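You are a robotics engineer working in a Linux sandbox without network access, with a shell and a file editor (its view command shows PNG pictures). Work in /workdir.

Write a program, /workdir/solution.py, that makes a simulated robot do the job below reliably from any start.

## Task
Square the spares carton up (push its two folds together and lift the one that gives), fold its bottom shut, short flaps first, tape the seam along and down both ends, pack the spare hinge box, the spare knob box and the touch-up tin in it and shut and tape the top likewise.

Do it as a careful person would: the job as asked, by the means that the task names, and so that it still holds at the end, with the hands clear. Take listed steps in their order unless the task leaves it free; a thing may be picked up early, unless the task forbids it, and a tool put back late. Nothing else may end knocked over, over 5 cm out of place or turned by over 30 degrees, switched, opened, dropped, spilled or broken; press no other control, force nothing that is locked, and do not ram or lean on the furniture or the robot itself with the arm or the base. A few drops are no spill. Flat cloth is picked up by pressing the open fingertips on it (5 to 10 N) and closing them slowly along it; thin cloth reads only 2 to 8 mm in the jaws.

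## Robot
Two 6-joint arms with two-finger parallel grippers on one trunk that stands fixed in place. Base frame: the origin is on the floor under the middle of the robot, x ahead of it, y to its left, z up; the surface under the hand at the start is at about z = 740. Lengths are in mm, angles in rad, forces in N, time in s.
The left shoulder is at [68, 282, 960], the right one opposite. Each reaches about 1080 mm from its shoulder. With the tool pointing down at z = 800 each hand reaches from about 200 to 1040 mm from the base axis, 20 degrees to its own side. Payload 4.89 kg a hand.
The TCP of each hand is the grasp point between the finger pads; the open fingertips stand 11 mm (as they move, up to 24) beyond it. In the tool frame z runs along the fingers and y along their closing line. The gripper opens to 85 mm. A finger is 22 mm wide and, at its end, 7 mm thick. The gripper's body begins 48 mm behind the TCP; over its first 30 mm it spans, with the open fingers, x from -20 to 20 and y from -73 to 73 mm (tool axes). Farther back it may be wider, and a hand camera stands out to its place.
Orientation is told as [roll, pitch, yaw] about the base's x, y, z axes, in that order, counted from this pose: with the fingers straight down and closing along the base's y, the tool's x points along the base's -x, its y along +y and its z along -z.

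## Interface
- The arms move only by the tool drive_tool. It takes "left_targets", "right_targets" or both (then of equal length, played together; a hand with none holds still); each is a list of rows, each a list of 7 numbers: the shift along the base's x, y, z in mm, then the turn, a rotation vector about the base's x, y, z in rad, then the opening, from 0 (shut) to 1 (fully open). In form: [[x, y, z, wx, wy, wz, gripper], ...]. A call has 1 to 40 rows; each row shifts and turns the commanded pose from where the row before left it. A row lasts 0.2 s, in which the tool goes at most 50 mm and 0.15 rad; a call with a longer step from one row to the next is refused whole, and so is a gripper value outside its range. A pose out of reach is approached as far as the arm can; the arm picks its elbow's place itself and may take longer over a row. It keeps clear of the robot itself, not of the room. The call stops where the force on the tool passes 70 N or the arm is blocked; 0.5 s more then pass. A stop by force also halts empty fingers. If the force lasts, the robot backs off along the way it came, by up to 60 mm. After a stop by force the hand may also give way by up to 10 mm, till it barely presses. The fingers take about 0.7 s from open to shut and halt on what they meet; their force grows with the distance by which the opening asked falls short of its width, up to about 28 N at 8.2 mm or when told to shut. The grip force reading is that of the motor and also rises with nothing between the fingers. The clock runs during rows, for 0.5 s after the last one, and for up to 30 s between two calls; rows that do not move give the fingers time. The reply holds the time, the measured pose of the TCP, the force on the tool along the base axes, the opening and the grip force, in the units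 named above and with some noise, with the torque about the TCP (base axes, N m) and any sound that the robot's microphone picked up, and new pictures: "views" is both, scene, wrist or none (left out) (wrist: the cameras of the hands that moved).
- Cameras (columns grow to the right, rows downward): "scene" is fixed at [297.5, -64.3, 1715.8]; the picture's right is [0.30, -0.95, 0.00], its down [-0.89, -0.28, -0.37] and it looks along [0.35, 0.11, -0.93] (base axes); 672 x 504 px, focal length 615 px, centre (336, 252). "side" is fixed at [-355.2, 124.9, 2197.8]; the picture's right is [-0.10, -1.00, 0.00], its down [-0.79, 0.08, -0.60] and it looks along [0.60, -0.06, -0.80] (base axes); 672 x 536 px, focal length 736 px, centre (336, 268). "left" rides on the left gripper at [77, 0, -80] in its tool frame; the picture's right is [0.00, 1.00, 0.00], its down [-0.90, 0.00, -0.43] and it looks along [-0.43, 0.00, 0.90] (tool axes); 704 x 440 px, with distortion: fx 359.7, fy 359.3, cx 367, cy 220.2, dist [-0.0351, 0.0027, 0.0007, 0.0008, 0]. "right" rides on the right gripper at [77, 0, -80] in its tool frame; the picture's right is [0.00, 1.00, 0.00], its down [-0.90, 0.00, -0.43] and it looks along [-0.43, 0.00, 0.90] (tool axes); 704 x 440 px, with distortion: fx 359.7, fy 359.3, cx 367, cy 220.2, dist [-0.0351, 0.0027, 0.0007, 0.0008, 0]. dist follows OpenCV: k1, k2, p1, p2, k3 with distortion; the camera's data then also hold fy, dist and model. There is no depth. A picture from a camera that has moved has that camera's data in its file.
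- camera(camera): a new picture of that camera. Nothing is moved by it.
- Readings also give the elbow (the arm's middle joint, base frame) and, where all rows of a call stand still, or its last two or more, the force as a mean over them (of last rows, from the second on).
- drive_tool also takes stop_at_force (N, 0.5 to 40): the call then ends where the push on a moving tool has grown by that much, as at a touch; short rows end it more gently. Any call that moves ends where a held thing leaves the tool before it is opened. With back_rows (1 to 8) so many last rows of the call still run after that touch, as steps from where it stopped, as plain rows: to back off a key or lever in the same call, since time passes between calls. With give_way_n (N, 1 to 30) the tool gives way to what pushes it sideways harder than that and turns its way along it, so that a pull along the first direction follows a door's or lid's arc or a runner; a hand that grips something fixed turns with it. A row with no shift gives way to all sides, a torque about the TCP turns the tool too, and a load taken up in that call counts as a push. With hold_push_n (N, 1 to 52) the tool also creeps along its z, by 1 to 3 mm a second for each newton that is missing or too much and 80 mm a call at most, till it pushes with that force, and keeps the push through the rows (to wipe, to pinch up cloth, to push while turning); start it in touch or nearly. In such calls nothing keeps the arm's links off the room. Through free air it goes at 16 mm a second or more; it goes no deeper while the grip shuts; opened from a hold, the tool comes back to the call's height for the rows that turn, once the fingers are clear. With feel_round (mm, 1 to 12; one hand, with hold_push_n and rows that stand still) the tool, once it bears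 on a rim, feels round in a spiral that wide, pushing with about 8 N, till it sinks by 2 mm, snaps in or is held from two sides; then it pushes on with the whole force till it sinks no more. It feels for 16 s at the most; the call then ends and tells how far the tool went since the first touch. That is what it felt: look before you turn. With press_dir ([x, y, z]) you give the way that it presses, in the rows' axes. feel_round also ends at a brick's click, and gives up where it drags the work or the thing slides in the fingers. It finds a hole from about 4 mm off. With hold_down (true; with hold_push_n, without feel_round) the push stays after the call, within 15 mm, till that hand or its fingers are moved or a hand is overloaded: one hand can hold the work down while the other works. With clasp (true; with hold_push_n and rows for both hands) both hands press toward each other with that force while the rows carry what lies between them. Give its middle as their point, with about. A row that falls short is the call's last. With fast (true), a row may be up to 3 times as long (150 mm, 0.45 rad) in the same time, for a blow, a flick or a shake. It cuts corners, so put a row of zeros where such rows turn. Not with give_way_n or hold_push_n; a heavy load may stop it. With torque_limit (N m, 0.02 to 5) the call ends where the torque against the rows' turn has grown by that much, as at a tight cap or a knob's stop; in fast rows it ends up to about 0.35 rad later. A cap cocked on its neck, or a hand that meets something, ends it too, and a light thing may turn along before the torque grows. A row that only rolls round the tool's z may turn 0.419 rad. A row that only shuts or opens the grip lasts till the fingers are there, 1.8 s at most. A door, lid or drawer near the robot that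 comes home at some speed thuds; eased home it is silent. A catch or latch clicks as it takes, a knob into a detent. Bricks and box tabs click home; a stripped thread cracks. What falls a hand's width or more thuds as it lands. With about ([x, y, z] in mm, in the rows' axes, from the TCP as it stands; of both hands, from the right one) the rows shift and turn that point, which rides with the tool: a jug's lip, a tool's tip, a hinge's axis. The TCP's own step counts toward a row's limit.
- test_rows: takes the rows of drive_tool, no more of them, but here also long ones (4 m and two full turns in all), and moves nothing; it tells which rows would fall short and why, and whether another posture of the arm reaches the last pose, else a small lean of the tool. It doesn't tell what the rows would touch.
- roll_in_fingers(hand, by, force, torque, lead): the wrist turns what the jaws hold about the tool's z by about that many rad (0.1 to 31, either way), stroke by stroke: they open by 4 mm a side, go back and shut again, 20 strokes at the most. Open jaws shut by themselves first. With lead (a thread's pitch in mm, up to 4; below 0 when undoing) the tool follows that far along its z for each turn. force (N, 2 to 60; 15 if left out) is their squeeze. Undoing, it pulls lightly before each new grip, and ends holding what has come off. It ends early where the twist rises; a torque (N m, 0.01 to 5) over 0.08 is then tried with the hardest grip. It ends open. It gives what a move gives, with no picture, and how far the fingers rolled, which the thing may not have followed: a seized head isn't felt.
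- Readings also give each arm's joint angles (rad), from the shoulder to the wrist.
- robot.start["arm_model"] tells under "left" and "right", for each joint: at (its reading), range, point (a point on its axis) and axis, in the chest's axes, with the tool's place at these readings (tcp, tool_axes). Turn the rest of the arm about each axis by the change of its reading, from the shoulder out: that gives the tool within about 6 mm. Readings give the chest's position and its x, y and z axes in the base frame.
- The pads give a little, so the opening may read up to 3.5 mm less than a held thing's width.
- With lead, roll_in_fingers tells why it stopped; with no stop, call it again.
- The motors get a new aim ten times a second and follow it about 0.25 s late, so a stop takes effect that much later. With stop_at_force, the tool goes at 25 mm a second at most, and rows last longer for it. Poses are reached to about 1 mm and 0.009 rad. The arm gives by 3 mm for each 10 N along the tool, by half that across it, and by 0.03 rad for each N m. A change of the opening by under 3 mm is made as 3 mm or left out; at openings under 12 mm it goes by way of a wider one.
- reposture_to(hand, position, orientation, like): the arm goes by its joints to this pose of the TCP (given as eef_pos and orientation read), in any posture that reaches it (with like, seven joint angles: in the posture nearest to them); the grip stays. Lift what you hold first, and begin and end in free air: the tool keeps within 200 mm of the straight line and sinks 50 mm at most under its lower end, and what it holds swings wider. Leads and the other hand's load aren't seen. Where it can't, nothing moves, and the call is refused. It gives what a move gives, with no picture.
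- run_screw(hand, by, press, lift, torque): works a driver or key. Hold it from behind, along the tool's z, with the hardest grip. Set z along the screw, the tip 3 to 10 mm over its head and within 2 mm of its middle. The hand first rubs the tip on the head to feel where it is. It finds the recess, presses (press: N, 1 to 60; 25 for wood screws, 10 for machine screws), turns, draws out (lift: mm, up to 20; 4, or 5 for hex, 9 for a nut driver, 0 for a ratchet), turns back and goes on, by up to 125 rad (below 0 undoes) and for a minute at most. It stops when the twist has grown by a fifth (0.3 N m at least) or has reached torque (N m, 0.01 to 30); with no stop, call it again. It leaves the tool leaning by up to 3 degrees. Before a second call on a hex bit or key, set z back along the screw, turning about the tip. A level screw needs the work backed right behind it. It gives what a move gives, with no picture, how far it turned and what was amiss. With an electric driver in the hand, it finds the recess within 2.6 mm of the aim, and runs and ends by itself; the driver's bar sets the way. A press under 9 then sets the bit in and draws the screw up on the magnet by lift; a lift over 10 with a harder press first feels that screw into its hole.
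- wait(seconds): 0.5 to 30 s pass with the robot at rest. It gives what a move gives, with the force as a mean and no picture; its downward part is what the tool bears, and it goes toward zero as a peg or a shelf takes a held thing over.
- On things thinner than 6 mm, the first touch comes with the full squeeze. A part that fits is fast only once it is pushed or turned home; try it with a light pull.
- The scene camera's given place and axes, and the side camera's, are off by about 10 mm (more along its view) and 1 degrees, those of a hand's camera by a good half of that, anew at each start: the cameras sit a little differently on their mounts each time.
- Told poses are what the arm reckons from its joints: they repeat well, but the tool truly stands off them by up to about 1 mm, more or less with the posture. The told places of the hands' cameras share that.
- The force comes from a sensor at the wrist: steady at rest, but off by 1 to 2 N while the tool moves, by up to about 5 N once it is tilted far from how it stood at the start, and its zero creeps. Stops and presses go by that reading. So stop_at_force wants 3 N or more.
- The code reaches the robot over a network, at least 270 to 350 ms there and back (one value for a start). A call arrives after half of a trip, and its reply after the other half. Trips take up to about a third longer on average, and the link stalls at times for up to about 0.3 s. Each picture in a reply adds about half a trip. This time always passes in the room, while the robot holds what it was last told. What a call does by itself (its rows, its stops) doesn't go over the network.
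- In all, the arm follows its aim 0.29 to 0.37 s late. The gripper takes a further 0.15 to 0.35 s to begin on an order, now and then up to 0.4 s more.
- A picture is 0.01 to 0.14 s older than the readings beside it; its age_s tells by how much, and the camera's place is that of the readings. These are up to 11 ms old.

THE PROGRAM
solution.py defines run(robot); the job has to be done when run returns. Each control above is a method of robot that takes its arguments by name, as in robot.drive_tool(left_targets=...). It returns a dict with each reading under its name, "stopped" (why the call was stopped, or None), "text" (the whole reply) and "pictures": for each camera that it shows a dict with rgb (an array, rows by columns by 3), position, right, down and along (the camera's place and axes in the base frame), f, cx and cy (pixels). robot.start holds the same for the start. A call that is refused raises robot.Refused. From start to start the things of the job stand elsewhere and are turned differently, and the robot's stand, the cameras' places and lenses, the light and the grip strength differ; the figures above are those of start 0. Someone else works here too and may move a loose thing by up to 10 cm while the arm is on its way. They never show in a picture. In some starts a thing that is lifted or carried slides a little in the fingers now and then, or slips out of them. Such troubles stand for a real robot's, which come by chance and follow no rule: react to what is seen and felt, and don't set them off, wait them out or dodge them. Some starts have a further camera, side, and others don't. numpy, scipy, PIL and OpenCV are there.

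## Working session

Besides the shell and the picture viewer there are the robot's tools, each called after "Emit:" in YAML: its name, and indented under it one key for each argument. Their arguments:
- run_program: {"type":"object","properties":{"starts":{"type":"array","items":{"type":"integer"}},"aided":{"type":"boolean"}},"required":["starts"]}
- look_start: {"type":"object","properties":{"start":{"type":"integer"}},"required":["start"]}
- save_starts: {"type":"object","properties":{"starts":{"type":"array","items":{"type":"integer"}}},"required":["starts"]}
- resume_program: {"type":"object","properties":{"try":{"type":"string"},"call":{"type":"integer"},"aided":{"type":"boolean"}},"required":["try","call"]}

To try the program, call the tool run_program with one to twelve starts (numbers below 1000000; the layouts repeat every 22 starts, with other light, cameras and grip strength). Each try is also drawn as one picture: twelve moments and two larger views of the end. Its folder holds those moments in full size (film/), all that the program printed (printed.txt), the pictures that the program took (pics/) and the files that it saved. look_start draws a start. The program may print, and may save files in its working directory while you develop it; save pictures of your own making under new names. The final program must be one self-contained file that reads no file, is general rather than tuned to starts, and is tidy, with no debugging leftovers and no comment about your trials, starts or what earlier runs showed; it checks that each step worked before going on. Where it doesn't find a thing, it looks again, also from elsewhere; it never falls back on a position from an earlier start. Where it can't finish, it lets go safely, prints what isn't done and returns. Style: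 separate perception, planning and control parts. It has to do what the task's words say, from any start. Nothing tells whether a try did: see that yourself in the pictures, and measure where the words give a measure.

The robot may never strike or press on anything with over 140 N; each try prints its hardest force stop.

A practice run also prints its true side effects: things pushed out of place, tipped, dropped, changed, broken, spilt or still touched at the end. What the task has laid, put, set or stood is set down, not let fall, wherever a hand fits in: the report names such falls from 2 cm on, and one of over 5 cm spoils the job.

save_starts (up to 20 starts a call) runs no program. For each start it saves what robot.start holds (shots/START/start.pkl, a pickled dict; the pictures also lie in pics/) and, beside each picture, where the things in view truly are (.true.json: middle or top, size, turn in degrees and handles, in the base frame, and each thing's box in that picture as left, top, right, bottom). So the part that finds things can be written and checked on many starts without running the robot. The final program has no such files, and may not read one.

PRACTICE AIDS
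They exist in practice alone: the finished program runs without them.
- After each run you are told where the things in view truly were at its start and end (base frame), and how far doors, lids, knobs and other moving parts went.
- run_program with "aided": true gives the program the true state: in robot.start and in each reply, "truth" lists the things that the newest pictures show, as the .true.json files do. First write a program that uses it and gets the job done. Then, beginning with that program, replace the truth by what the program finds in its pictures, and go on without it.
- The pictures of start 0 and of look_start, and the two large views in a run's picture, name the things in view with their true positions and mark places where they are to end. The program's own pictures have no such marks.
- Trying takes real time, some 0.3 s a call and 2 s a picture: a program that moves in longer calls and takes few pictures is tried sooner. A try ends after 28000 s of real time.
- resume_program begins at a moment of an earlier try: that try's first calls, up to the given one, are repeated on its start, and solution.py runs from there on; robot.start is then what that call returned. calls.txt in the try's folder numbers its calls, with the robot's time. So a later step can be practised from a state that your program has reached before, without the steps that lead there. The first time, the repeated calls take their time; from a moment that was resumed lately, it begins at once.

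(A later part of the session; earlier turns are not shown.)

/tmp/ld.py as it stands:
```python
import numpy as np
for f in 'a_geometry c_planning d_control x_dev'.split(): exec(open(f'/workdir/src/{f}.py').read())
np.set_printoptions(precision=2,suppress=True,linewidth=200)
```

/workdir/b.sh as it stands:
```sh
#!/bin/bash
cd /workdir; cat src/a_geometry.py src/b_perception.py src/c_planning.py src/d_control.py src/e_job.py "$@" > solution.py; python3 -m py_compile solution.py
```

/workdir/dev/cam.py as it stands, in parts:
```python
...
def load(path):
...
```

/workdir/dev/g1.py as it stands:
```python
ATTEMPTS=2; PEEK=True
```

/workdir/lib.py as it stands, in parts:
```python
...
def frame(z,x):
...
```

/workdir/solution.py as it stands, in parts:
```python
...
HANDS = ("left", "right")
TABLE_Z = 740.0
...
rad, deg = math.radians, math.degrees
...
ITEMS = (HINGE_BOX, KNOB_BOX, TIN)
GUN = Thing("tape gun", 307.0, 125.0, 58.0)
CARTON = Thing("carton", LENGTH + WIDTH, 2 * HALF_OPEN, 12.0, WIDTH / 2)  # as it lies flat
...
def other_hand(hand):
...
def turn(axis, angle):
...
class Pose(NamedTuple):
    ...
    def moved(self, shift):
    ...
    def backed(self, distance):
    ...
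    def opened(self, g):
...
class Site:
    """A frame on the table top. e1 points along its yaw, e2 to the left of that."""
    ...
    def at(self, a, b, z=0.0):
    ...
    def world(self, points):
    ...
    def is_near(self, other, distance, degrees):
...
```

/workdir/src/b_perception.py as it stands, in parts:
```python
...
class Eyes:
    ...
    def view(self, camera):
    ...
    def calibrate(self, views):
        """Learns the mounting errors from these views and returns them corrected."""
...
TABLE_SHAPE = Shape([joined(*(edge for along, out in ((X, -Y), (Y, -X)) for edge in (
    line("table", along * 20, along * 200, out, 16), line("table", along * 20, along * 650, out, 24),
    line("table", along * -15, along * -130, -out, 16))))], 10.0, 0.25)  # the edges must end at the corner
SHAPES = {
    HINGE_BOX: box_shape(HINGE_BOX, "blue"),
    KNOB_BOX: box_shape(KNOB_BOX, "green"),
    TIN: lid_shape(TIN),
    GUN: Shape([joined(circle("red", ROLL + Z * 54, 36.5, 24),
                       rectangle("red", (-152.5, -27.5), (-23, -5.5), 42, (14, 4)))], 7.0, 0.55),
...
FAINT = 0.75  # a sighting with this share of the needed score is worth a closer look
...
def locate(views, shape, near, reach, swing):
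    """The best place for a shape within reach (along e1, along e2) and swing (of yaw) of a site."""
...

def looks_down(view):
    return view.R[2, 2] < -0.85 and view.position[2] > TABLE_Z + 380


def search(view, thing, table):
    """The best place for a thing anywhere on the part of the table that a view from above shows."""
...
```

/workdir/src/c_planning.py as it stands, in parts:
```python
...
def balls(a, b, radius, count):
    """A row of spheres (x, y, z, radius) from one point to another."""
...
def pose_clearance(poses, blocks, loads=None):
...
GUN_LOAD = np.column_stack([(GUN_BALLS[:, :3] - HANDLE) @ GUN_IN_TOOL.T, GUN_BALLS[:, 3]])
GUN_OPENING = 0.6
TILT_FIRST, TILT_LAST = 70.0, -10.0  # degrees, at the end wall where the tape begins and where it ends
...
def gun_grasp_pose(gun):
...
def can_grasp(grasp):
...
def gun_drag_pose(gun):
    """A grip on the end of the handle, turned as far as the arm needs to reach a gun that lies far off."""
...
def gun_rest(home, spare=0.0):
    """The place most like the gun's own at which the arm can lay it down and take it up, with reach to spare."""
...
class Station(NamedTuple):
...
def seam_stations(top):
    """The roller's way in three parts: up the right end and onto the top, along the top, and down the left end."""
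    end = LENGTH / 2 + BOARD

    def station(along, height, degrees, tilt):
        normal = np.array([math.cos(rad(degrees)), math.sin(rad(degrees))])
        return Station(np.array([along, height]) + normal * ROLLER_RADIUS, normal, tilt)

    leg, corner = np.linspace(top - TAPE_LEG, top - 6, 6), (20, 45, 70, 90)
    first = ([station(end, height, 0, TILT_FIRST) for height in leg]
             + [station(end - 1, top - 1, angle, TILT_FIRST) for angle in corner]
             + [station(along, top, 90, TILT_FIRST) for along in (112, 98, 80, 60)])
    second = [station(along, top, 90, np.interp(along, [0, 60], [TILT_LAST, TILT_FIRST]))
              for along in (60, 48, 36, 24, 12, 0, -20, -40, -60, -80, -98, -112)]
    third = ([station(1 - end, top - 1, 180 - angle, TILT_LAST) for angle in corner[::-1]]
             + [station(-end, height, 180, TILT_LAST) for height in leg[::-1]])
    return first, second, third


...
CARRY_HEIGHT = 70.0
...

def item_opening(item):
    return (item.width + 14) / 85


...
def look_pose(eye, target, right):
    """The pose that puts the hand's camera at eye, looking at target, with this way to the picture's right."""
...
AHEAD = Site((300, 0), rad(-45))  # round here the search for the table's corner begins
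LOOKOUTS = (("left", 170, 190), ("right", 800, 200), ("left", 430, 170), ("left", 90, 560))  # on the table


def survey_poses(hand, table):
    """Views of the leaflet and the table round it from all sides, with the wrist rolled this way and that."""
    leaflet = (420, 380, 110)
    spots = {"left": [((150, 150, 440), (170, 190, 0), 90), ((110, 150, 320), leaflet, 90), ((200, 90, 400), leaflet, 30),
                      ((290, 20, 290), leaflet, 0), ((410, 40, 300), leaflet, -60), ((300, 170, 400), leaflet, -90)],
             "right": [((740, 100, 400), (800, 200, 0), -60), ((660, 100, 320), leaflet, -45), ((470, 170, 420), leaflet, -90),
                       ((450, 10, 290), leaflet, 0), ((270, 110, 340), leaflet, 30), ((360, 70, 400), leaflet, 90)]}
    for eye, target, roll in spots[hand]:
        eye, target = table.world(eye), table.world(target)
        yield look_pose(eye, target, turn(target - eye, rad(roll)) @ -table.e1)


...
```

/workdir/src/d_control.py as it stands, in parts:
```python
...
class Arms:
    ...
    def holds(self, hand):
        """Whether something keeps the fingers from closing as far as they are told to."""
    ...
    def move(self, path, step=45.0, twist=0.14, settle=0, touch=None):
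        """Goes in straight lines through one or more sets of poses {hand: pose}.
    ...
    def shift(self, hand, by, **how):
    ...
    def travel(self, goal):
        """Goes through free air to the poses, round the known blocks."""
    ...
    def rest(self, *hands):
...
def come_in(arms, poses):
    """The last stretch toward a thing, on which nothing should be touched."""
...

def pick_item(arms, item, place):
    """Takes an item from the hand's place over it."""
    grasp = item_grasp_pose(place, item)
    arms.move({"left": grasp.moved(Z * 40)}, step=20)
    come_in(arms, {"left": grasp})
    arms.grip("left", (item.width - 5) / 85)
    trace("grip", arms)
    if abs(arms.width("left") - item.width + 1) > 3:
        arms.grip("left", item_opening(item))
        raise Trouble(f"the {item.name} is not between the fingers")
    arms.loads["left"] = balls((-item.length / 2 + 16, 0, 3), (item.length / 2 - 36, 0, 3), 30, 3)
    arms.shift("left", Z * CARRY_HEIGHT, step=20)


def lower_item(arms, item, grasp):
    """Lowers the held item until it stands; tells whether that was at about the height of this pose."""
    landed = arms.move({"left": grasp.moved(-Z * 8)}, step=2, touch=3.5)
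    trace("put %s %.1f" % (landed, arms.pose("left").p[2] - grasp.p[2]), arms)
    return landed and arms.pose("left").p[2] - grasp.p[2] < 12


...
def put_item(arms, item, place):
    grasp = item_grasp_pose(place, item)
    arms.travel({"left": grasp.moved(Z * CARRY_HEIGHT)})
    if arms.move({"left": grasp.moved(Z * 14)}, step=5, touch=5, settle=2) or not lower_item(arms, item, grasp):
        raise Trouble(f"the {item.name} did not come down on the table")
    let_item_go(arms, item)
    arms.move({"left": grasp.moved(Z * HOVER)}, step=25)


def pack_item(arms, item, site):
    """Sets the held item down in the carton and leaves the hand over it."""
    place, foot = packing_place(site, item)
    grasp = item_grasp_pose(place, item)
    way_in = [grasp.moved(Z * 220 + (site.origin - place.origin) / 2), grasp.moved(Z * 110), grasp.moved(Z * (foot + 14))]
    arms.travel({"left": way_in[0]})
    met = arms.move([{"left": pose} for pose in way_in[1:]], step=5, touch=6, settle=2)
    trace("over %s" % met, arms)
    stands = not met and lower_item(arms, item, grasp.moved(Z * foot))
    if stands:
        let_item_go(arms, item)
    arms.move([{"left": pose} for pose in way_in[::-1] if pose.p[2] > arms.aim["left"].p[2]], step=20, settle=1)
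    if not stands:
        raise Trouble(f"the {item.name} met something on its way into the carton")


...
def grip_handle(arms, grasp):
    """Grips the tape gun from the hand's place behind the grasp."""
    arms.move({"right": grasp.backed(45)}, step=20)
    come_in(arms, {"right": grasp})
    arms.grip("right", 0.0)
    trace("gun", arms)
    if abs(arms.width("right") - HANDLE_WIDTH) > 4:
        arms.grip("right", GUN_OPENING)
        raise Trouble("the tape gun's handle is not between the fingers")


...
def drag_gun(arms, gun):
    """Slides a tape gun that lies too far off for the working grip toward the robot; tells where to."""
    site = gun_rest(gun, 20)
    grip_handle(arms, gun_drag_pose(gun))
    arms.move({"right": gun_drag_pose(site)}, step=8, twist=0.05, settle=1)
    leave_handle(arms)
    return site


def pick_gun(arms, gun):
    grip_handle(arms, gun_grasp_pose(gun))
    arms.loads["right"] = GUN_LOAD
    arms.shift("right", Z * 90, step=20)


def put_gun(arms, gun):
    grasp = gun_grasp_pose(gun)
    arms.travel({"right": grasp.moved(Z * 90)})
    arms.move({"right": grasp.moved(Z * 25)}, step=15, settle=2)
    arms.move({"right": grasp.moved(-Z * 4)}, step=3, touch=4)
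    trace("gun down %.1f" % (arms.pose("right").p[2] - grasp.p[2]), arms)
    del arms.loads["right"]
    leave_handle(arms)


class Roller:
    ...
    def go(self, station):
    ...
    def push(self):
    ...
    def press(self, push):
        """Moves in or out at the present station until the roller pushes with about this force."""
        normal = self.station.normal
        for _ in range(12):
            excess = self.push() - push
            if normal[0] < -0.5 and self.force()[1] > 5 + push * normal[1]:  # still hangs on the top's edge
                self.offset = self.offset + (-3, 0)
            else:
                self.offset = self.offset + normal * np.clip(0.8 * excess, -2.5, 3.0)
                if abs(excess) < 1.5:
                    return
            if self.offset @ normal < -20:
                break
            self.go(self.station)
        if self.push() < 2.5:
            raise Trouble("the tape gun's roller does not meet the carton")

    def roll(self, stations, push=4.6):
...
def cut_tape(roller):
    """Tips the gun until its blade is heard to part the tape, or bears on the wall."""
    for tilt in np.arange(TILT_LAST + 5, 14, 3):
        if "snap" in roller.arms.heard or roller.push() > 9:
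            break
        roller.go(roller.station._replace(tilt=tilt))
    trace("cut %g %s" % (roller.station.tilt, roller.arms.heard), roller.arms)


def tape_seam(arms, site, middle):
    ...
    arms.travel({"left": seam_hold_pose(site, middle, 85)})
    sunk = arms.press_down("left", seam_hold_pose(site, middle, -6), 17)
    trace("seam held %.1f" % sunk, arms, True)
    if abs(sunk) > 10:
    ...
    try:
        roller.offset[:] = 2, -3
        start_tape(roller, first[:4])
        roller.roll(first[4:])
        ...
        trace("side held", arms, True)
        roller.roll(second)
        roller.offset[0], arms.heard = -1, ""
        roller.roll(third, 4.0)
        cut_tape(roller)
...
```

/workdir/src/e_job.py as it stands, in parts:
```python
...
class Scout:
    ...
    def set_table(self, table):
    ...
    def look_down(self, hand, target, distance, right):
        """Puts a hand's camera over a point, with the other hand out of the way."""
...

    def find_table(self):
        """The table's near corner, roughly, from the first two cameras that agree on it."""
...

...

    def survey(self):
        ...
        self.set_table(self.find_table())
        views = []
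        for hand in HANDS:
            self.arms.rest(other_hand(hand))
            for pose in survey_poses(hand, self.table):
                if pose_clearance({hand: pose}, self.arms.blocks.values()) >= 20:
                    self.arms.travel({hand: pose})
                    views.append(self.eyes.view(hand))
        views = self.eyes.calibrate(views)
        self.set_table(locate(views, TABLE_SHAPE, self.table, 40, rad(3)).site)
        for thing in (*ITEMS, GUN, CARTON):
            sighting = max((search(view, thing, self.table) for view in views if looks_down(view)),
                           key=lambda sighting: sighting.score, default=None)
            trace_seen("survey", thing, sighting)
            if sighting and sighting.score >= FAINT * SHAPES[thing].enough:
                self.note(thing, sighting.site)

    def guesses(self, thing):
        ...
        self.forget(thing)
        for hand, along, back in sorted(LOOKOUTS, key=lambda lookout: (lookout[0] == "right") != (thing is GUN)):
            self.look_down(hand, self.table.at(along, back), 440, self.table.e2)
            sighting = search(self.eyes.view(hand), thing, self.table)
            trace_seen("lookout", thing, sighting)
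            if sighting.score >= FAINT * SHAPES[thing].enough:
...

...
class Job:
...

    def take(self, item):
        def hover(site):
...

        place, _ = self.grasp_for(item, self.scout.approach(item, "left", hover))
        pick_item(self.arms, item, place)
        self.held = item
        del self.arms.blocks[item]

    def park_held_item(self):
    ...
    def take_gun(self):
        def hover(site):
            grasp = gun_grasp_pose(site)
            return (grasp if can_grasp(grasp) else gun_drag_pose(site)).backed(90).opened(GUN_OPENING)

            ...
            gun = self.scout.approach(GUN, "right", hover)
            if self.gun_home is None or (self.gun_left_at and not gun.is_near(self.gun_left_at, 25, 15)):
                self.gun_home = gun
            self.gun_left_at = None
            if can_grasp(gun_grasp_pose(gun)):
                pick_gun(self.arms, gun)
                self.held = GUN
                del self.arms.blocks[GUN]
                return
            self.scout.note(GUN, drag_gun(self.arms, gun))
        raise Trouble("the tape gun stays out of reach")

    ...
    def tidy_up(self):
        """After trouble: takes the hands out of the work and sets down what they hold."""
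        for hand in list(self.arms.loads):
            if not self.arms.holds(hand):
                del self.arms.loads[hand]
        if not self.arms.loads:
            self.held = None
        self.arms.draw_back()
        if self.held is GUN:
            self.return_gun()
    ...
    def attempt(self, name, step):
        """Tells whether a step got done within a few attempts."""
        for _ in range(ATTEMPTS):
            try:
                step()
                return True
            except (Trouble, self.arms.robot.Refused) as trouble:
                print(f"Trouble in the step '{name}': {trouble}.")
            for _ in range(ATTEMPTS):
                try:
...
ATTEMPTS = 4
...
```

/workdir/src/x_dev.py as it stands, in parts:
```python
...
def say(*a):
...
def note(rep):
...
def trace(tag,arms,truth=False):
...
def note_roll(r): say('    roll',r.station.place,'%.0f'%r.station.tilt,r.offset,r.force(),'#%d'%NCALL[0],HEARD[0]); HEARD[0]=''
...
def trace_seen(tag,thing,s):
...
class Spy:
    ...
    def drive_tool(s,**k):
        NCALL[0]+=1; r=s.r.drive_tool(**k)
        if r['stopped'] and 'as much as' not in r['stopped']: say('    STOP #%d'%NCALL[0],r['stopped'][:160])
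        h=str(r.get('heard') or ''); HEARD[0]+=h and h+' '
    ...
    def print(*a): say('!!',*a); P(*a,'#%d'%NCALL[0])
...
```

View /workdir/runs/041_start9/film.png

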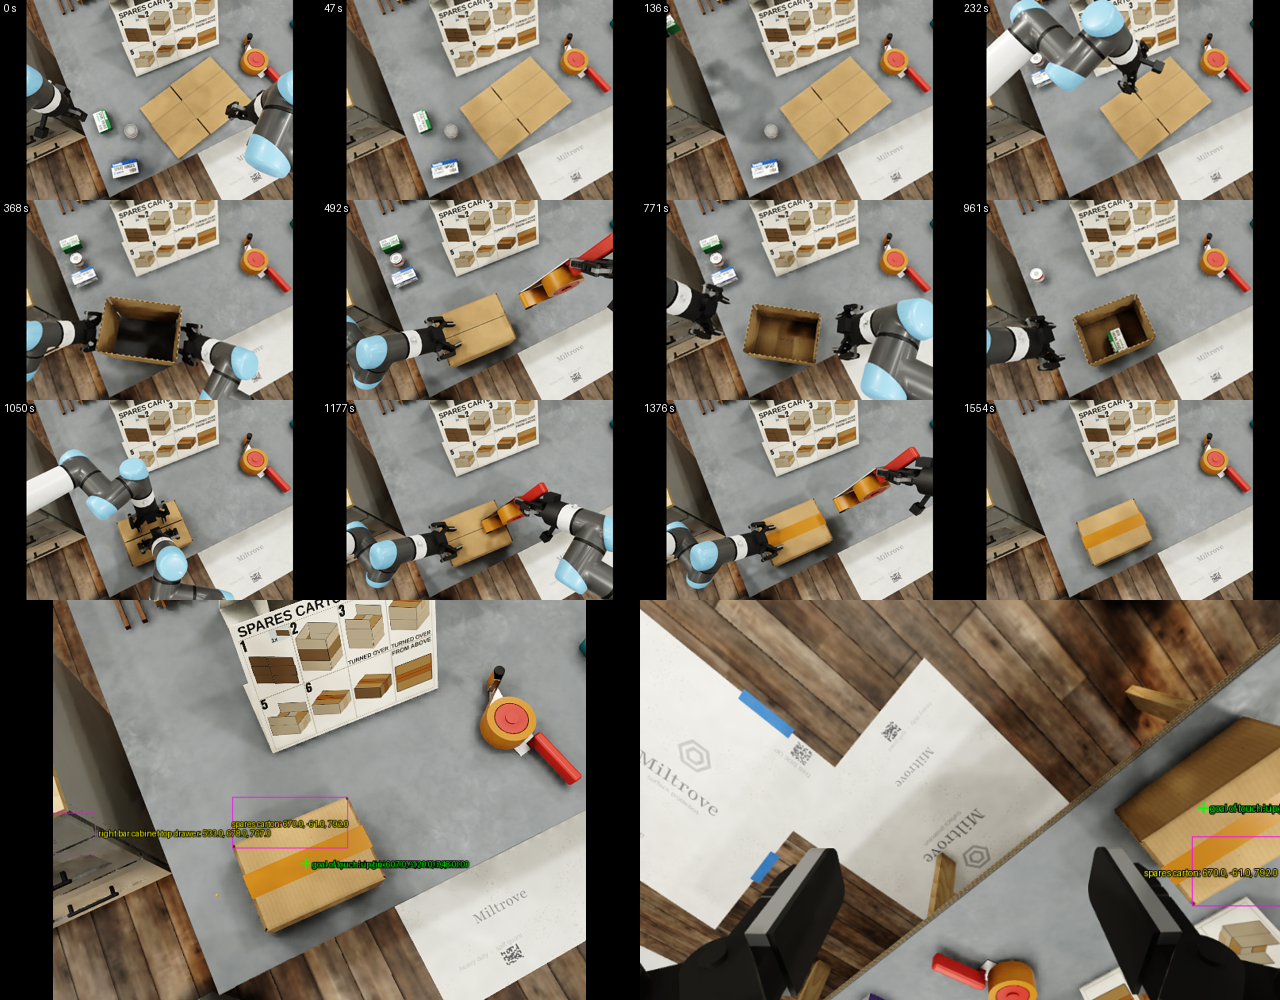

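```bash
cd /workdir; cat runs/041_start9/printed.txt | cut -c1-300 | head -40; cat dev/show.py; cat dev/ld.py; cat dev/res.py; sed -n 392,412p runs/041_start9/calls.txt | cut -c1-250
```

```text
Trouble in the step 'pack the touch-up tin': the touch-up tin is not between the fingers. #336
Trouble in the step 'tape its top': the tape gun's roller does not meet the carton. #460
DONE
calls 559 real 2301
import sys; exec(open('/workdir/dev/ld.py').read())
L=loadlog(f'/workdir/runs/{sys.argv[1]}/log.pkl'); ns=[int(a) for a in sys.argv[4:]]
E=[e for e in L if e['n'] in ns]; ims=[]
for e in E:
    im=e['pic']['rgb'].copy()
    if e['tag']=='carton':
        v=View(e['cam'],e['pic'],e['error']); site=Site(*e['site'])
        for ed in Solid(carton_panels(Form(*e['form']))).seen_from(v,site):
            P=(site.world(ed.points)-v.position)@v.R; uv=cv2.projectPoints(P,np.zeros(3),np.zeros(3),v.K,v.dist)[0][:,0]
            for u in uv: cv2.circle(im,(int(round(u[0])),int(round(u[1]))),2,(255,0,255),-1)
    ims.append(im)
sheet(ims,int(sys.argv[2]),float(sys.argv[3]),'/workdir/v/a.png',[f"{e['n']} {e['cam']} {e['tag']}" for e in E])
import numpy as np
for f in 'a_geometry b_perception c_planning d_control e_job x_dev'.split(): exec(compile(open(f'/workdir/src/{f}.py').read(),f,'exec'))
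np.set_printoptions(precision=2,suppress=True,linewidth=200)
exec(open('/workdir/dev/logs.py').read())
def ortho(view,site,z,w,h,res):
    i,j=np.meshgrid(np.arange(w)-w/2+.5,np.arange(h)-h/2+.5); P=site.world(np.dstack([i*res,-j*res,np.full(i.shape,z)]))
    return np.nan_to_num(view.sample(view.rgb.astype(np.float32),P)).astype(np.uint8)
def truth_of(L):
    T={}
    for e in L:
        for t in e['truth']: T[t['name']]=t
    return T
def tsite(t): return Site(t['centre'],rad(t['yaw']))
def ttable(T): return Site(Site(T['red tape gun']['centre'],rad(-45)).at(-816,-219),rad(-45))
def err(found,true,period=2*math.pi):
    s,sc=found; d=true.local(s.origin); return '%5.1f %5.1f %5.1f s%.2f'%(d[0],d[1],deg(wrap(s.yaw-true.yaw,period)),sc)
import sys,pickle
run,k=sys.argv[1],int(sys.argv[2]); st=pickle.load(open(f'/workdir/runs/{run}/states.pkl','rb'))[k]
print('STATE=',st,'; FIRST=',k); sys.stderr.write('resume %s call %d\n'%(run,st['n']))
392 1122.1 s drive_tool
393 1123.7 s drive_tool
394 1125.2 s drive_tool
395 1125.6 s camera
396 1134.2 s drive_tool
397 1137.0 s drive_tool
398 1138.6 s drive_tool
399 1140.1 s drive_tool
400 1141.7 s drive_tool
401 1143.4 s drive_tool
402 1145.4 s drive_tool
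403 1147.0 s drive_tool
404 1148.9 s drive_tool
405 1150.5 s drive_tool
406 1152.5 s drive_tool
407 1154.5 s drive_tool
408 1156.0 s drive_tool
409 1158.0 s drive_tool
410 1159.8 s drive_tool
411 1161.3 s drive_tool
412 1163.2 s drive_tool
```

```bash
cd /workdir; grep -n -A40 "STEP 7" runs/041_start12/out.txt | cut -c1-200; head -12 runs/041_start12/out.txt | cut -c1-200; echo ------; grep -v "roll \[" runs/041_start3/out.txt | cut -c1-200 | sed -n 1,60p; cat runs/041_start3/printed.txt
```

```text
53:STEP 7 tape its bottom #141 t410 real482
54-  lookout tape gun [1118.  -396.3] 55 s0.74 err [ 1.2 -0.4] 0.0 z29 t0
55-  close tape gun [1116.5 -398.3] 55 s0.46 err [-1.4 -0.4] -0.1 z29 t0
56-  lookout tape gun [555.9 -52.8] -38 s0.06 err [-39.8 657.1] -93.1 z29 t0
57-  lookout tape gun [555.8  19.2] -133 s0.06 err [ 19.  698.4] 172.0 z29 t0
58-  lookout tape gun [1172.9  447. ] -145 s0.09 err [723.4 438.3] 160.1 z29 t0
59-!! Trouble in the step 'tape its bottom': the tape gun was not found.
60-  carton UPTURNED_FOLDED #158 [0.1 0. ] 0.1 s0.84 true [ -1.5 -87.3 136. ] y-0.1 t90 bbf=45 fbf=45 lbf=91 lw=89 rbf=91
61-  lookout tape gun [1117.7 -396.2] 55 s0.74 err [ 1.  -0.1] 0.0 z29 t0
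62-  close tape gun [1114.2 -401.5] 55 s0.45 err [-5.3 -0.3] -0.1 z29 t0
63-  lookout tape gun [556.5 -50.9] -37 s0.06 err [-38.  657.7] -91.7 z29 t0
64-  lookout tape gun [555.4  18.7] -132 s0.06 err [ 18.4 698.5] 173.3 z29 t0
65-  lookout tape gun [1173.7  444.6] -142 s0.09 err [721.9 436.3] 163.4 z29 t0
66-!! Trouble in the step 'tape its bottom': the tape gun was not found.
STEP 0 look round #0 t0 real0
table [398.5  31.4] -45.5 s0.59
table [392.   37.5] -44.0 s0.46
  survey spare hinge box [651.3 205.2] 144 s0.69 err [2.5 5.5] -8.6 z20 t0
  survey spare knob box [605.8  51.8] 60 s0.87 err [ 0.2 -0.8] 0.3 z20 t0
  survey touch-up tin [751.  134.5] -45 s0.69 err [-1.5  0.9] 0.0 z21 t0
  survey tape gun [724.3  84. ] -135 s0.08 err [168.8 597.5] 169.8 z29 t0
  survey carton [753.4 -85.3] -56 s0.44 err [-2.3 -0.4] 0.3 z2 t0
errors [ 0.6  0.8 -0.4  7.8  1.5 12. ] [-0.2  2.4 13.2 -6.5 -2.2  6.6]
table [390.7  35.2] -44.9 [819.5 206.7  29. ] A [645.3 -21. ] -79 B [617.    7.3] -37
STEP 1 clear the working space #28 t69 real88
  close touch-up tin [751.1 135.5] -45 s0.71 err [-2.5  1. ] 0.0 z21 t0
------
STEP 0 look round #0 t0 real0
table [296.9 -81. ] -44.9 s0.58
table [285.  -74.7] -45.4 s0.41
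  survey spare hinge box [540.8  19.6] 159 s0.78 err [1.9 6. ] -8.1 z20 t0
  survey spare knob box [ 531.5 -144.2] 34 s0.77 err [0.8 5.9] -9.9 z20 t0
  survey touch-up tin [621.8 140.6] -45 s0.55 err [0.4 0.8] 0.0 z21 t0
  survey tape gun [1011.6 -506.1] 55 s0.75 err [-2.2 -2.2] 0.0 z29 t0
  survey carton [ 667.9 -299.8] -45 s0.39 err [-1.6 -1.3] -0.3 z2 t0
errors [-1.7  7.2 -3.3  2.3  6.2 -1.9] [-1.3  1.7  7.3  5.9  7.8 -5.7]
table [287.5 -75.8] -44.6 [815.2 203.5  29. ] A [ 542.4 -130.5] -79 B [ 585.2 -172.6] -49
STEP 1 clear the working space #30 t76 real96
  close touch-up tin [621.6 140.3] -45 s0.68 err [0.7 0.6] 0.0 z21 t0
  grip #36 |l F[-0.4 -0.6  0.7] w51.9 |r F[0.1 0.7 0.3] w85.1 
  put True 0.5 #40 |l F[ 0.4 -1.1  1.7] w51.9 |r F[ 0.4  0.6 -0.1] w85.1 
STEP 2 clear the working space #42 t140 real145
  close spare hinge box [543.2  24.7] 167 s0.81 err [0.7 0.4] -0.0 z20 t0
  grip #47 |l F[-0.6 -0.1  0.4] w53.2 |r F[0.1 0.6 0.3] w85.1 
  put True 5.7 #53 |l F[ 0.1 -0.1 -2.1] w53.2 |r F[-0.   0.6  0.4] w85.1 
STEP 3 clear the working space #55 t182 real193
  close spare knob box [ 534.4 -149.9] 43 s0.93 err [-1.1 -0.3] -0.5 z20 t0
  close spare knob box [ 534.5 -149.8] 43 s0.93 err [-0.9 -0.2] -0.6 z20 t0
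  grip #63 |l F[-0.2 -0.2 -0.2] w51.3 |r F[-0.1  0.6  0.5] w85.1 
    STOP #65 stopped in row 17 (left hand): the held thing left the tool; the commanded pose is now the measured one
!! Trouble in the step 'clear the working space': a held thing left the fingers.
  close spare knob box [ 536.5 -220.8] -131 s0.19 err [ 126.5 -268.8] -96.3 z20 t0
  lookout spare knob box [586.3  70.9] -35 s0.81 err [ 0.  -1.3] -0.5 z20 t0
  close spare knob box [586.   71.7] -35 s0.92 err [-0.6 -0.8] -0.5 z20 t0
  grip #75 |l F[-0.6 -0.9  0.7] w51.3 |r F[-0.1  0.2 -0.1] w85.1 
    STOP #76 stopped in row 4 (left hand): the held thing left the tool; the commanded pose is now the measured one
!! Trouble in the step 'clear the working space': a held thing left the fingers.
Trouble in the step 'clear the working space': a held thing left the fingers. #65
Trouble in the step 'clear the working space': a held thing left the fingers. #76
GAVE UP at 3 clear the working space
calls 77 real 252
```

```bash
cd /workdir; python3 dev/show.py 041_start9 2 0.9 238 239 557 558; python3 dev/show.py 041_start12 3 0.6 $(python3 - <<'E'
import pickle
L=pickle.load(open('/workdir/runs/041_start12/log.pkl','rb'))
print(*[e['n'] for e in L if e['tag'].startswith('close tape')])
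E
) >/dev/null; cp v/a.png v/b.png; python3 dev/show.py 041_start9 2 0.9 238 239 557 558
```

```text
(no output)
```

View /workdir/v/a.png

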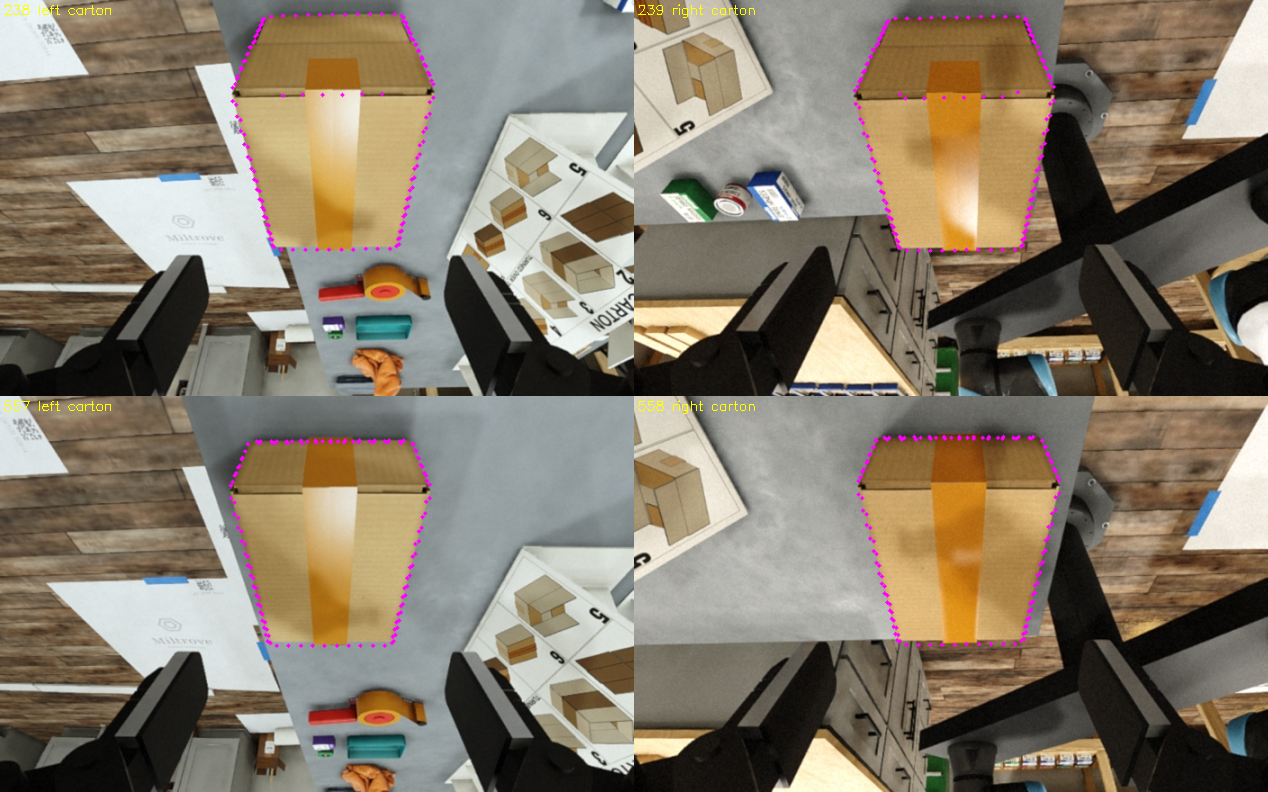

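View /workdir/v/b.png

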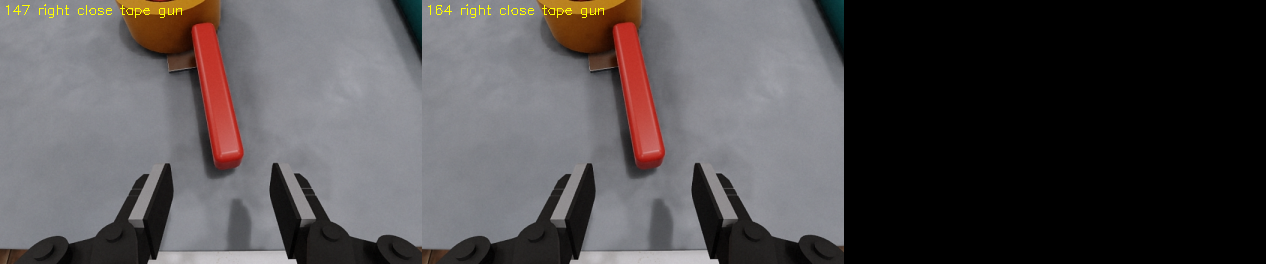

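```bash
cd /workdir; cp -r src src_ctx5; python3 - <<'E'
import re
def sub(f,a,b):
    s=open(f).read(); assert s.count(a)==1,(f,a,s.count(a)); open(f,'w').write(s.replace(a,b))
P,C,J,B='src/c_planning.py','src/d_control.py','src/e_job.py','src/b_perception.py'
# survey through lookouts
sub(P,'''LOOKOUTS = (("left", 170, 190), ("right", 800, 200), ("left", 430, 170), ("left", 90, 560))  # on the table''',
 '''LOOKOUTS = {"left": ((170, 190), (430, 170), (90, 560)), "right": ((800, 200),)}  # places on the table''')
sub(P,'''def survey_poses(hand, table):
    """Views of the leaflet and the table round it from all sides, with the wrist rolled this way and that."""
    leaflet = (420, 380, 110)
    spots = {"left": [((150, 150, 440), (170, 190, 0), 90), ((110, 150, 320), leaflet, 90), ((200, 90, 400), leaflet, 30),
                      ((290, 20, 290), leaflet, 0), ((410, 40, 300), leaflet, -60), ((300, 170, 400), leaflet, -90)],
             "right": [((740, 100, 400), (800, 200, 0), -60), ((660, 100, 320), leaflet, -45), ((470, 170, 420), leaflet, -90),
                       ((450, 10, 290), leaflet, 0), ((270, 110, 340), leaflet, 30), ((360, 70, 400), leaflet, 90)]}
    for eye, target, roll in spots[hand]:
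        eye, target = table.world(eye), table.world(target)
        yield look_pose(eye, target, turn(target - eye, rad(roll)) @ -table.e1)
''','''def calibration_poses(hand, table):
    """Views of the leaflet from all sides, with the wrist rolled this way and that."""
    spots = {"left": [(110, 150, 320, 90), (200, 90, 400, 30), (290, 20, 290, 0), (410, 40, 300, -60), (300, 170, 400, -90)],
             "right": [(660, 100, 320, -45), (470, 170, 420, -90), (450, 10, 290, 0), (270, 110, 340, 30), (360, 70, 400, 90)]}
    target = table.at(420, 380, 110)
    for *place, roll in spots[hand]:
        eye = table.at(*place)
        yield look_pose(eye, target, turn(target - eye, rad(roll)) @ -table.e1)
''')
sub(B,'''def looks_down(view):
    return view.R[2, 2] < -0.85 and view.position[2] > TABLE_Z + 380


''','')
sub(J,'''        views = []
        for hand in HANDS:
            self.arms.rest(other_hand(hand))
            for pose in survey_poses(hand, self.table):
                if pose_clearance({hand: pose}, self.arms.blocks.values()) >= 20:
                    self.arms.travel({hand: pose})
                    views.append(self.eyes.view(hand))
        views = self.eyes.calibrate(views)
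        self.set_table(locate(views, TABLE_SHAPE, self.table, 40, rad(3)).site)
        for thing in (*ITEMS, GUN, CARTON):
            sighting = max((search(view, thing, self.table) for view in views if looks_down(view)),
                           key=lambda sighting: sighting.score, default=None)
            trace_seen("survey", thing, sighting)
            if sighting and sighting.score >= FAINT * SHAPES[thing].enough:
''','''        overhead, oblique = [], []
        for hand in HANDS:
            overhead += self.lookout_views(hand)
            for pose in calibration_poses(hand, self.table):
                if pose_clearance({hand: pose}, self.arms.blocks.values()) >= 20:
                    self.arms.travel({hand: pose})
                    oblique.append(self.eyes.view(hand))
        views = self.eyes.calibrate(overhead + oblique)
        self.set_table(locate(views, TABLE_SHAPE, self.table, 40, rad(3)).site)
        for thing in (*ITEMS, GUN, CARTON):
            sighting = max((search(view, thing, self.table) for view in views[:len(overhead)]),
                           key=lambda sighting: sighting.score)
            trace_seen("survey", thing, sighting)
            if sighting.score >= FAINT * SHAPES[thing].enough:
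''')
sub(J,'''    def find_table(self):''','''    def lookout_views(self, hand):
        """Views from above of one part of the table after another."""
        for along, back in LOOKOUTS[hand]:
            self.look_down(hand, self.table.at(along, back), 440, self.table.e2)
            yield self.eyes.view(hand)

    def find_table(self):''')
sub(J,'''        for hand, along, back in sorted(LOOKOUTS, key=lambda lookout: (lookout[0] == "right") != (thing is GUN)):
            self.look_down(hand, self.table.at(along, back), 440, self.table.e2)
            sighting = search(self.eyes.view(hand), thing, self.table)
''','''        for view in itertools.chain(*map(self.lookout_views, HANDS[::-1] if thing is GUN else HANDS)):
            sighting = search(view, thing, self.table)
''')
# gun hover / home
sub(J,'''gun_drag_pose(site)).backed(90).opened(GUN_OPENING)''','''gun_drag_pose(site)).backed(60).moved(Z * 70).opened(GUN_OPENING)''')
sub(J,'''            if self.gun_home is None or (self.gun_left_at and not gun.is_near(self.gun_left_at, 25, 15)):
                self.gun_home = gun
            self.gun_left_at = None
            if can_grasp(gun_grasp_pose(gun)):
                pick_gun(self.arms, gun)
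                self.held = GUN
                del self.arms.blocks[GUN]
                return
            self.scout.note(GUN, drag_gun(self.arms, gun))
''','''            if self.gun_home is None or (self.gun_left_at and not gun.is_near(self.gun_left_at, 25, 15)):
                self.gun_home = self.gun_left_at = gun  # where it was found, or where someone else has put it
            within_reach = can_grasp(gun_grasp_pose(gun))
            grip_handle(self.arms, gun_grasp_pose(gun) if within_reach else gun_drag_pose(gun))
            self.gun_left_at = None
            if within_reach:
                return self.lift(GUN, "right", GUN_LOAD, 90)
            self.scout.note(GUN, drag_gun(self.arms, gun))
''')
sub(J,'''        pick_item(self.arms, item, place)
        self.held = item
        del self.arms.blocks[item]
''','''        grip_item(self.arms, item, place)
        self.lift(item, "left", item_load(item), CARRY_HEIGHT)
''')
sub(J,'''    def take(self, item):''','''    def lift(self, thing, hand, load, height):
        self.held, self.arms.loads[hand] = thing, load
        del self.arms.blocks[thing]
        self.arms.shift(hand, Z * height, step=20)

    def take(self, item):''')
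sub(P,'''def item_opening(item):''','''def item_load(item):
    """Spheres round a held item, in the tool's frame."""
    return balls((-item.length / 2 + 16, 0, 3), (item.length / 2 - 36, 0, 3), 30, 3)


def item_opening(item):''')
sub(C,'''def pick_item(arms, item, place):
    """Takes an item from the hand's place over it."""''','''def grip_item(arms, item, place):
    """Grips an item from the hand's place over it."""''')
sub(C,'''    arms.loads["left"] = balls((-item.length / 2 + 16, 0, 3), (item.length / 2 - 36, 0, 3), 30, 3)
    arms.shift("left", Z * CARRY_HEIGHT, step=20)
''','')
sub(C,'''def lower_item(arms, item, grasp):
    """Lowers the held item until it stands; tells whether that was at about the height of this pose."""
    landed = arms.move({"left": grasp.moved(-Z * 8)}, step=2, touch=3.5)
    trace("put %s %.1f" % (landed, arms.pose("left").p[2] - grasp.p[2]), arms)
    return landed and arms.pose("left").p[2] - grasp.p[2] < 12
''','''def lower_item(arms, way, grasp):
    """Lowers the held item through these poses to the last; tells whether it came to stand about there.

    An item that has slid in the fingers lands early.
    """
    if arms.move([{"left": pose} for pose in (*way, grasp.moved(Z * 30))], step=5, touch=6, settle=2):
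        trace("met %.1f" % (arms.pose("left").p[2] - grasp.p[2]), arms)
        return False
    landed = arms.move({"left": grasp.moved(-Z * 8)}, step=2, touch=3.5)
    trace("put %s %.1f" % (landed, arms.pose("left").p[2] - grasp.p[2]), arms)
    return landed
''')
sub(C,'''    if arms.move({"left": grasp.moved(Z * 14)}, step=5, touch=5, settle=2) or not lower_item(arms, item, grasp):''','''    if not lower_item(arms, [], grasp):''')
sub(C,'''grasp.moved(Z * 110), grasp.moved(Z * (foot + 14))]
    arms.travel({"left": way_in[0]})
    met = arms.move([{"left": pose} for pose in way_in[1:]], step=5, touch=6, settle=2)
    trace("over %s" % met, arms)
    stands = not met and lower_item(arms, item, grasp.moved(Z * foot))
''','''grasp.moved(Z * 110)]
    arms.travel({"left": way_in[0]})
    stands = lower_item(arms, way_in[1:], grasp.moved(Z * foot))
''')
sub(C,'''    """Grips the tape gun from the hand's place behind the grasp."""
    arms.move({"right": grasp.backed(45)}, step=20)
    come_in(arms, {"right": grasp})
''','''    """Grips the tape gun from the hand's place over it."""
    come_in(arms, [{"right": grasp.backed(45)}, {"right": grasp}])
''')
sub(C,'''    """Slides a tape gun that lies too far off for the working grip toward the robot; tells where to."""
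    site = gun_rest(gun, 20)
    grip_handle(arms, gun_drag_pose(gun))
''','''    """Slides the tape gun, held by the end of its handle, to within reach of the working grip; tells where to."""
    site = gun_rest(gun, 20)
''')
sub(C,'''def pick_gun(arms, gun):
    grip_handle(arms, gun_grasp_pose(gun))
    arms.loads["right"] = GUN_LOAD
    arms.shift("right", Z * 90, step=20)


''','')
sub(C,'''    arms.move({"right": grasp.moved(Z * 25)}, step=15, settle=2)
    arms.move({"right": grasp.moved(-Z * 4)}, step=3, touch=4)
''','''    arms.move({"right": grasp.moved(Z * 50)}, step=15, settle=2)
    arms.move({"right": grasp.moved(-Z * 4)}, step=3, touch=4)
''')
# roller
sub(C,'''        normal = self.station.normal
        for _ in range(12):''','''        normal = self.station.normal
        on_edge = abs(normal[0] * normal[1]) > 0.1
        deepest = self.offset @ normal - 5 if on_edge else -32
        for _ in range(18):''')
sub(C,'''            if self.offset @ normal < -20:
                break
            self.go(self.station)
        if self.push() < 2.5:''','''            self.go(self.station)
            if self.offset @ normal < deepest:
                break
        if self.push() < 2.5 and not on_edge:''')
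sub(C,'''    """Tips the gun until its blade is heard to part the tape, or bears on the wall."""
    for tilt in np.arange(TILT_LAST + 5, 14, 3):
        if "snap" in roller.arms.heard or roller.push() > 9:
            break
        roller.go(roller.station._replace(tilt=tilt))
''','''    """Tips the gun onto its blade until the tape is heard to part."""
    roller.arms.heard = ""
    for tilt in np.arange(TILT_LAST + 3, 16, 3):
        roller.go(roller.station._replace(tilt=tilt))
        note_roll(roller)
        if "snap" in roller.arms.heard:
            break
        if roller.push() > 8:
            roller.press(6.0)
''')
sub(C,"roller.offset[:] = 2, -3","roller.offset[:] = 12, -3")
sub(C,'''        roller.roll(second)
        roller.offset[0], arms.heard = -1, ""
        roller.roll(third, 4.0)''','''        roller.offset[0] = -1
        roller.roll(second)
        roller.roll(third, 4.0)''')
sub(P,'''np.interp(along, [0, 60], [TILT_LAST, TILT_FIRST]))
              for along in (60, 48, 36, 24, 12, 0, -20, -40, -60, -80, -98, -112)]''','''np.interp(along, [-10, 50], [TILT_LAST, TILT_FIRST]))
              for along in (50, 38, 26, 14, 2, -10, -28, -46, -64, -82, -98, -112)]''')
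# attempts
sub(J,'''        for hand in list(self.arms.loads):
            if not self.arms.holds(hand):
                del self.arms.loads[hand]
        if not self.arms.loads:
            self.held = None
''','''        for hand in list(self.arms.loads):
            if not self.arms.holds(hand):
                del self.arms.loads[hand]
                self.scout.places[self.held] = Site(self.arms.pose(hand).p, self.scout.places[self.held].yaw)
        if not self.arms.loads:
            self.held = None
''')
sub(J,'''        for _ in range(ATTEMPTS):
            try:
                step()
                return True
            except (Trouble, self.arms.robot.Refused) as trouble:
                print(f"Trouble in the step '{name}': {trouble}.")
''','''        attempts = 0.0
        while attempts < ATTEMPTS:
            try:
                step()
                return True
            except (Trouble, self.arms.robot.Refused) as trouble:
                print(f"Trouble in the step '{name}': {trouble}.")
                attempts += 0.3 if isinstance(trouble, Slipped) else 1.0  # a slip says little about the next attempt
''')
X='src/x_dev.py'
sub(X,'''        if r['stopped'] and 'as much as' not in r['stopped']: say('    STOP #%d'%NCALL[0],r['stopped'][:160])''','''        if r['stopped'] and 'as much as' not in r['stopped']: say('    STOP #%d'%NCALL[0],r['stopped'][:160],np.array(r['left_eef_pos']),np.array(r['right_eef_pos']),r['left_width'],r['right_width'],'t%.0f'%r['time_s'])''')
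E
echo 'ATTEMPTS=3; PEEK=False' > dev/g1.py; ./b.sh src/x_dev.py dev/g1.py && python3 -m pyflakes solution.py 2>&1 | head; grep -n "looks_down\|survey_poses\|pick_gun\|pick_item" solution.py; nproc; free -g
```

```text
python3.13: No module named pyflakes
2
               total        used        free      shared  buff/cache   available
Mem:               3           0           3           0           0           3
Swap:              0           0           0
```

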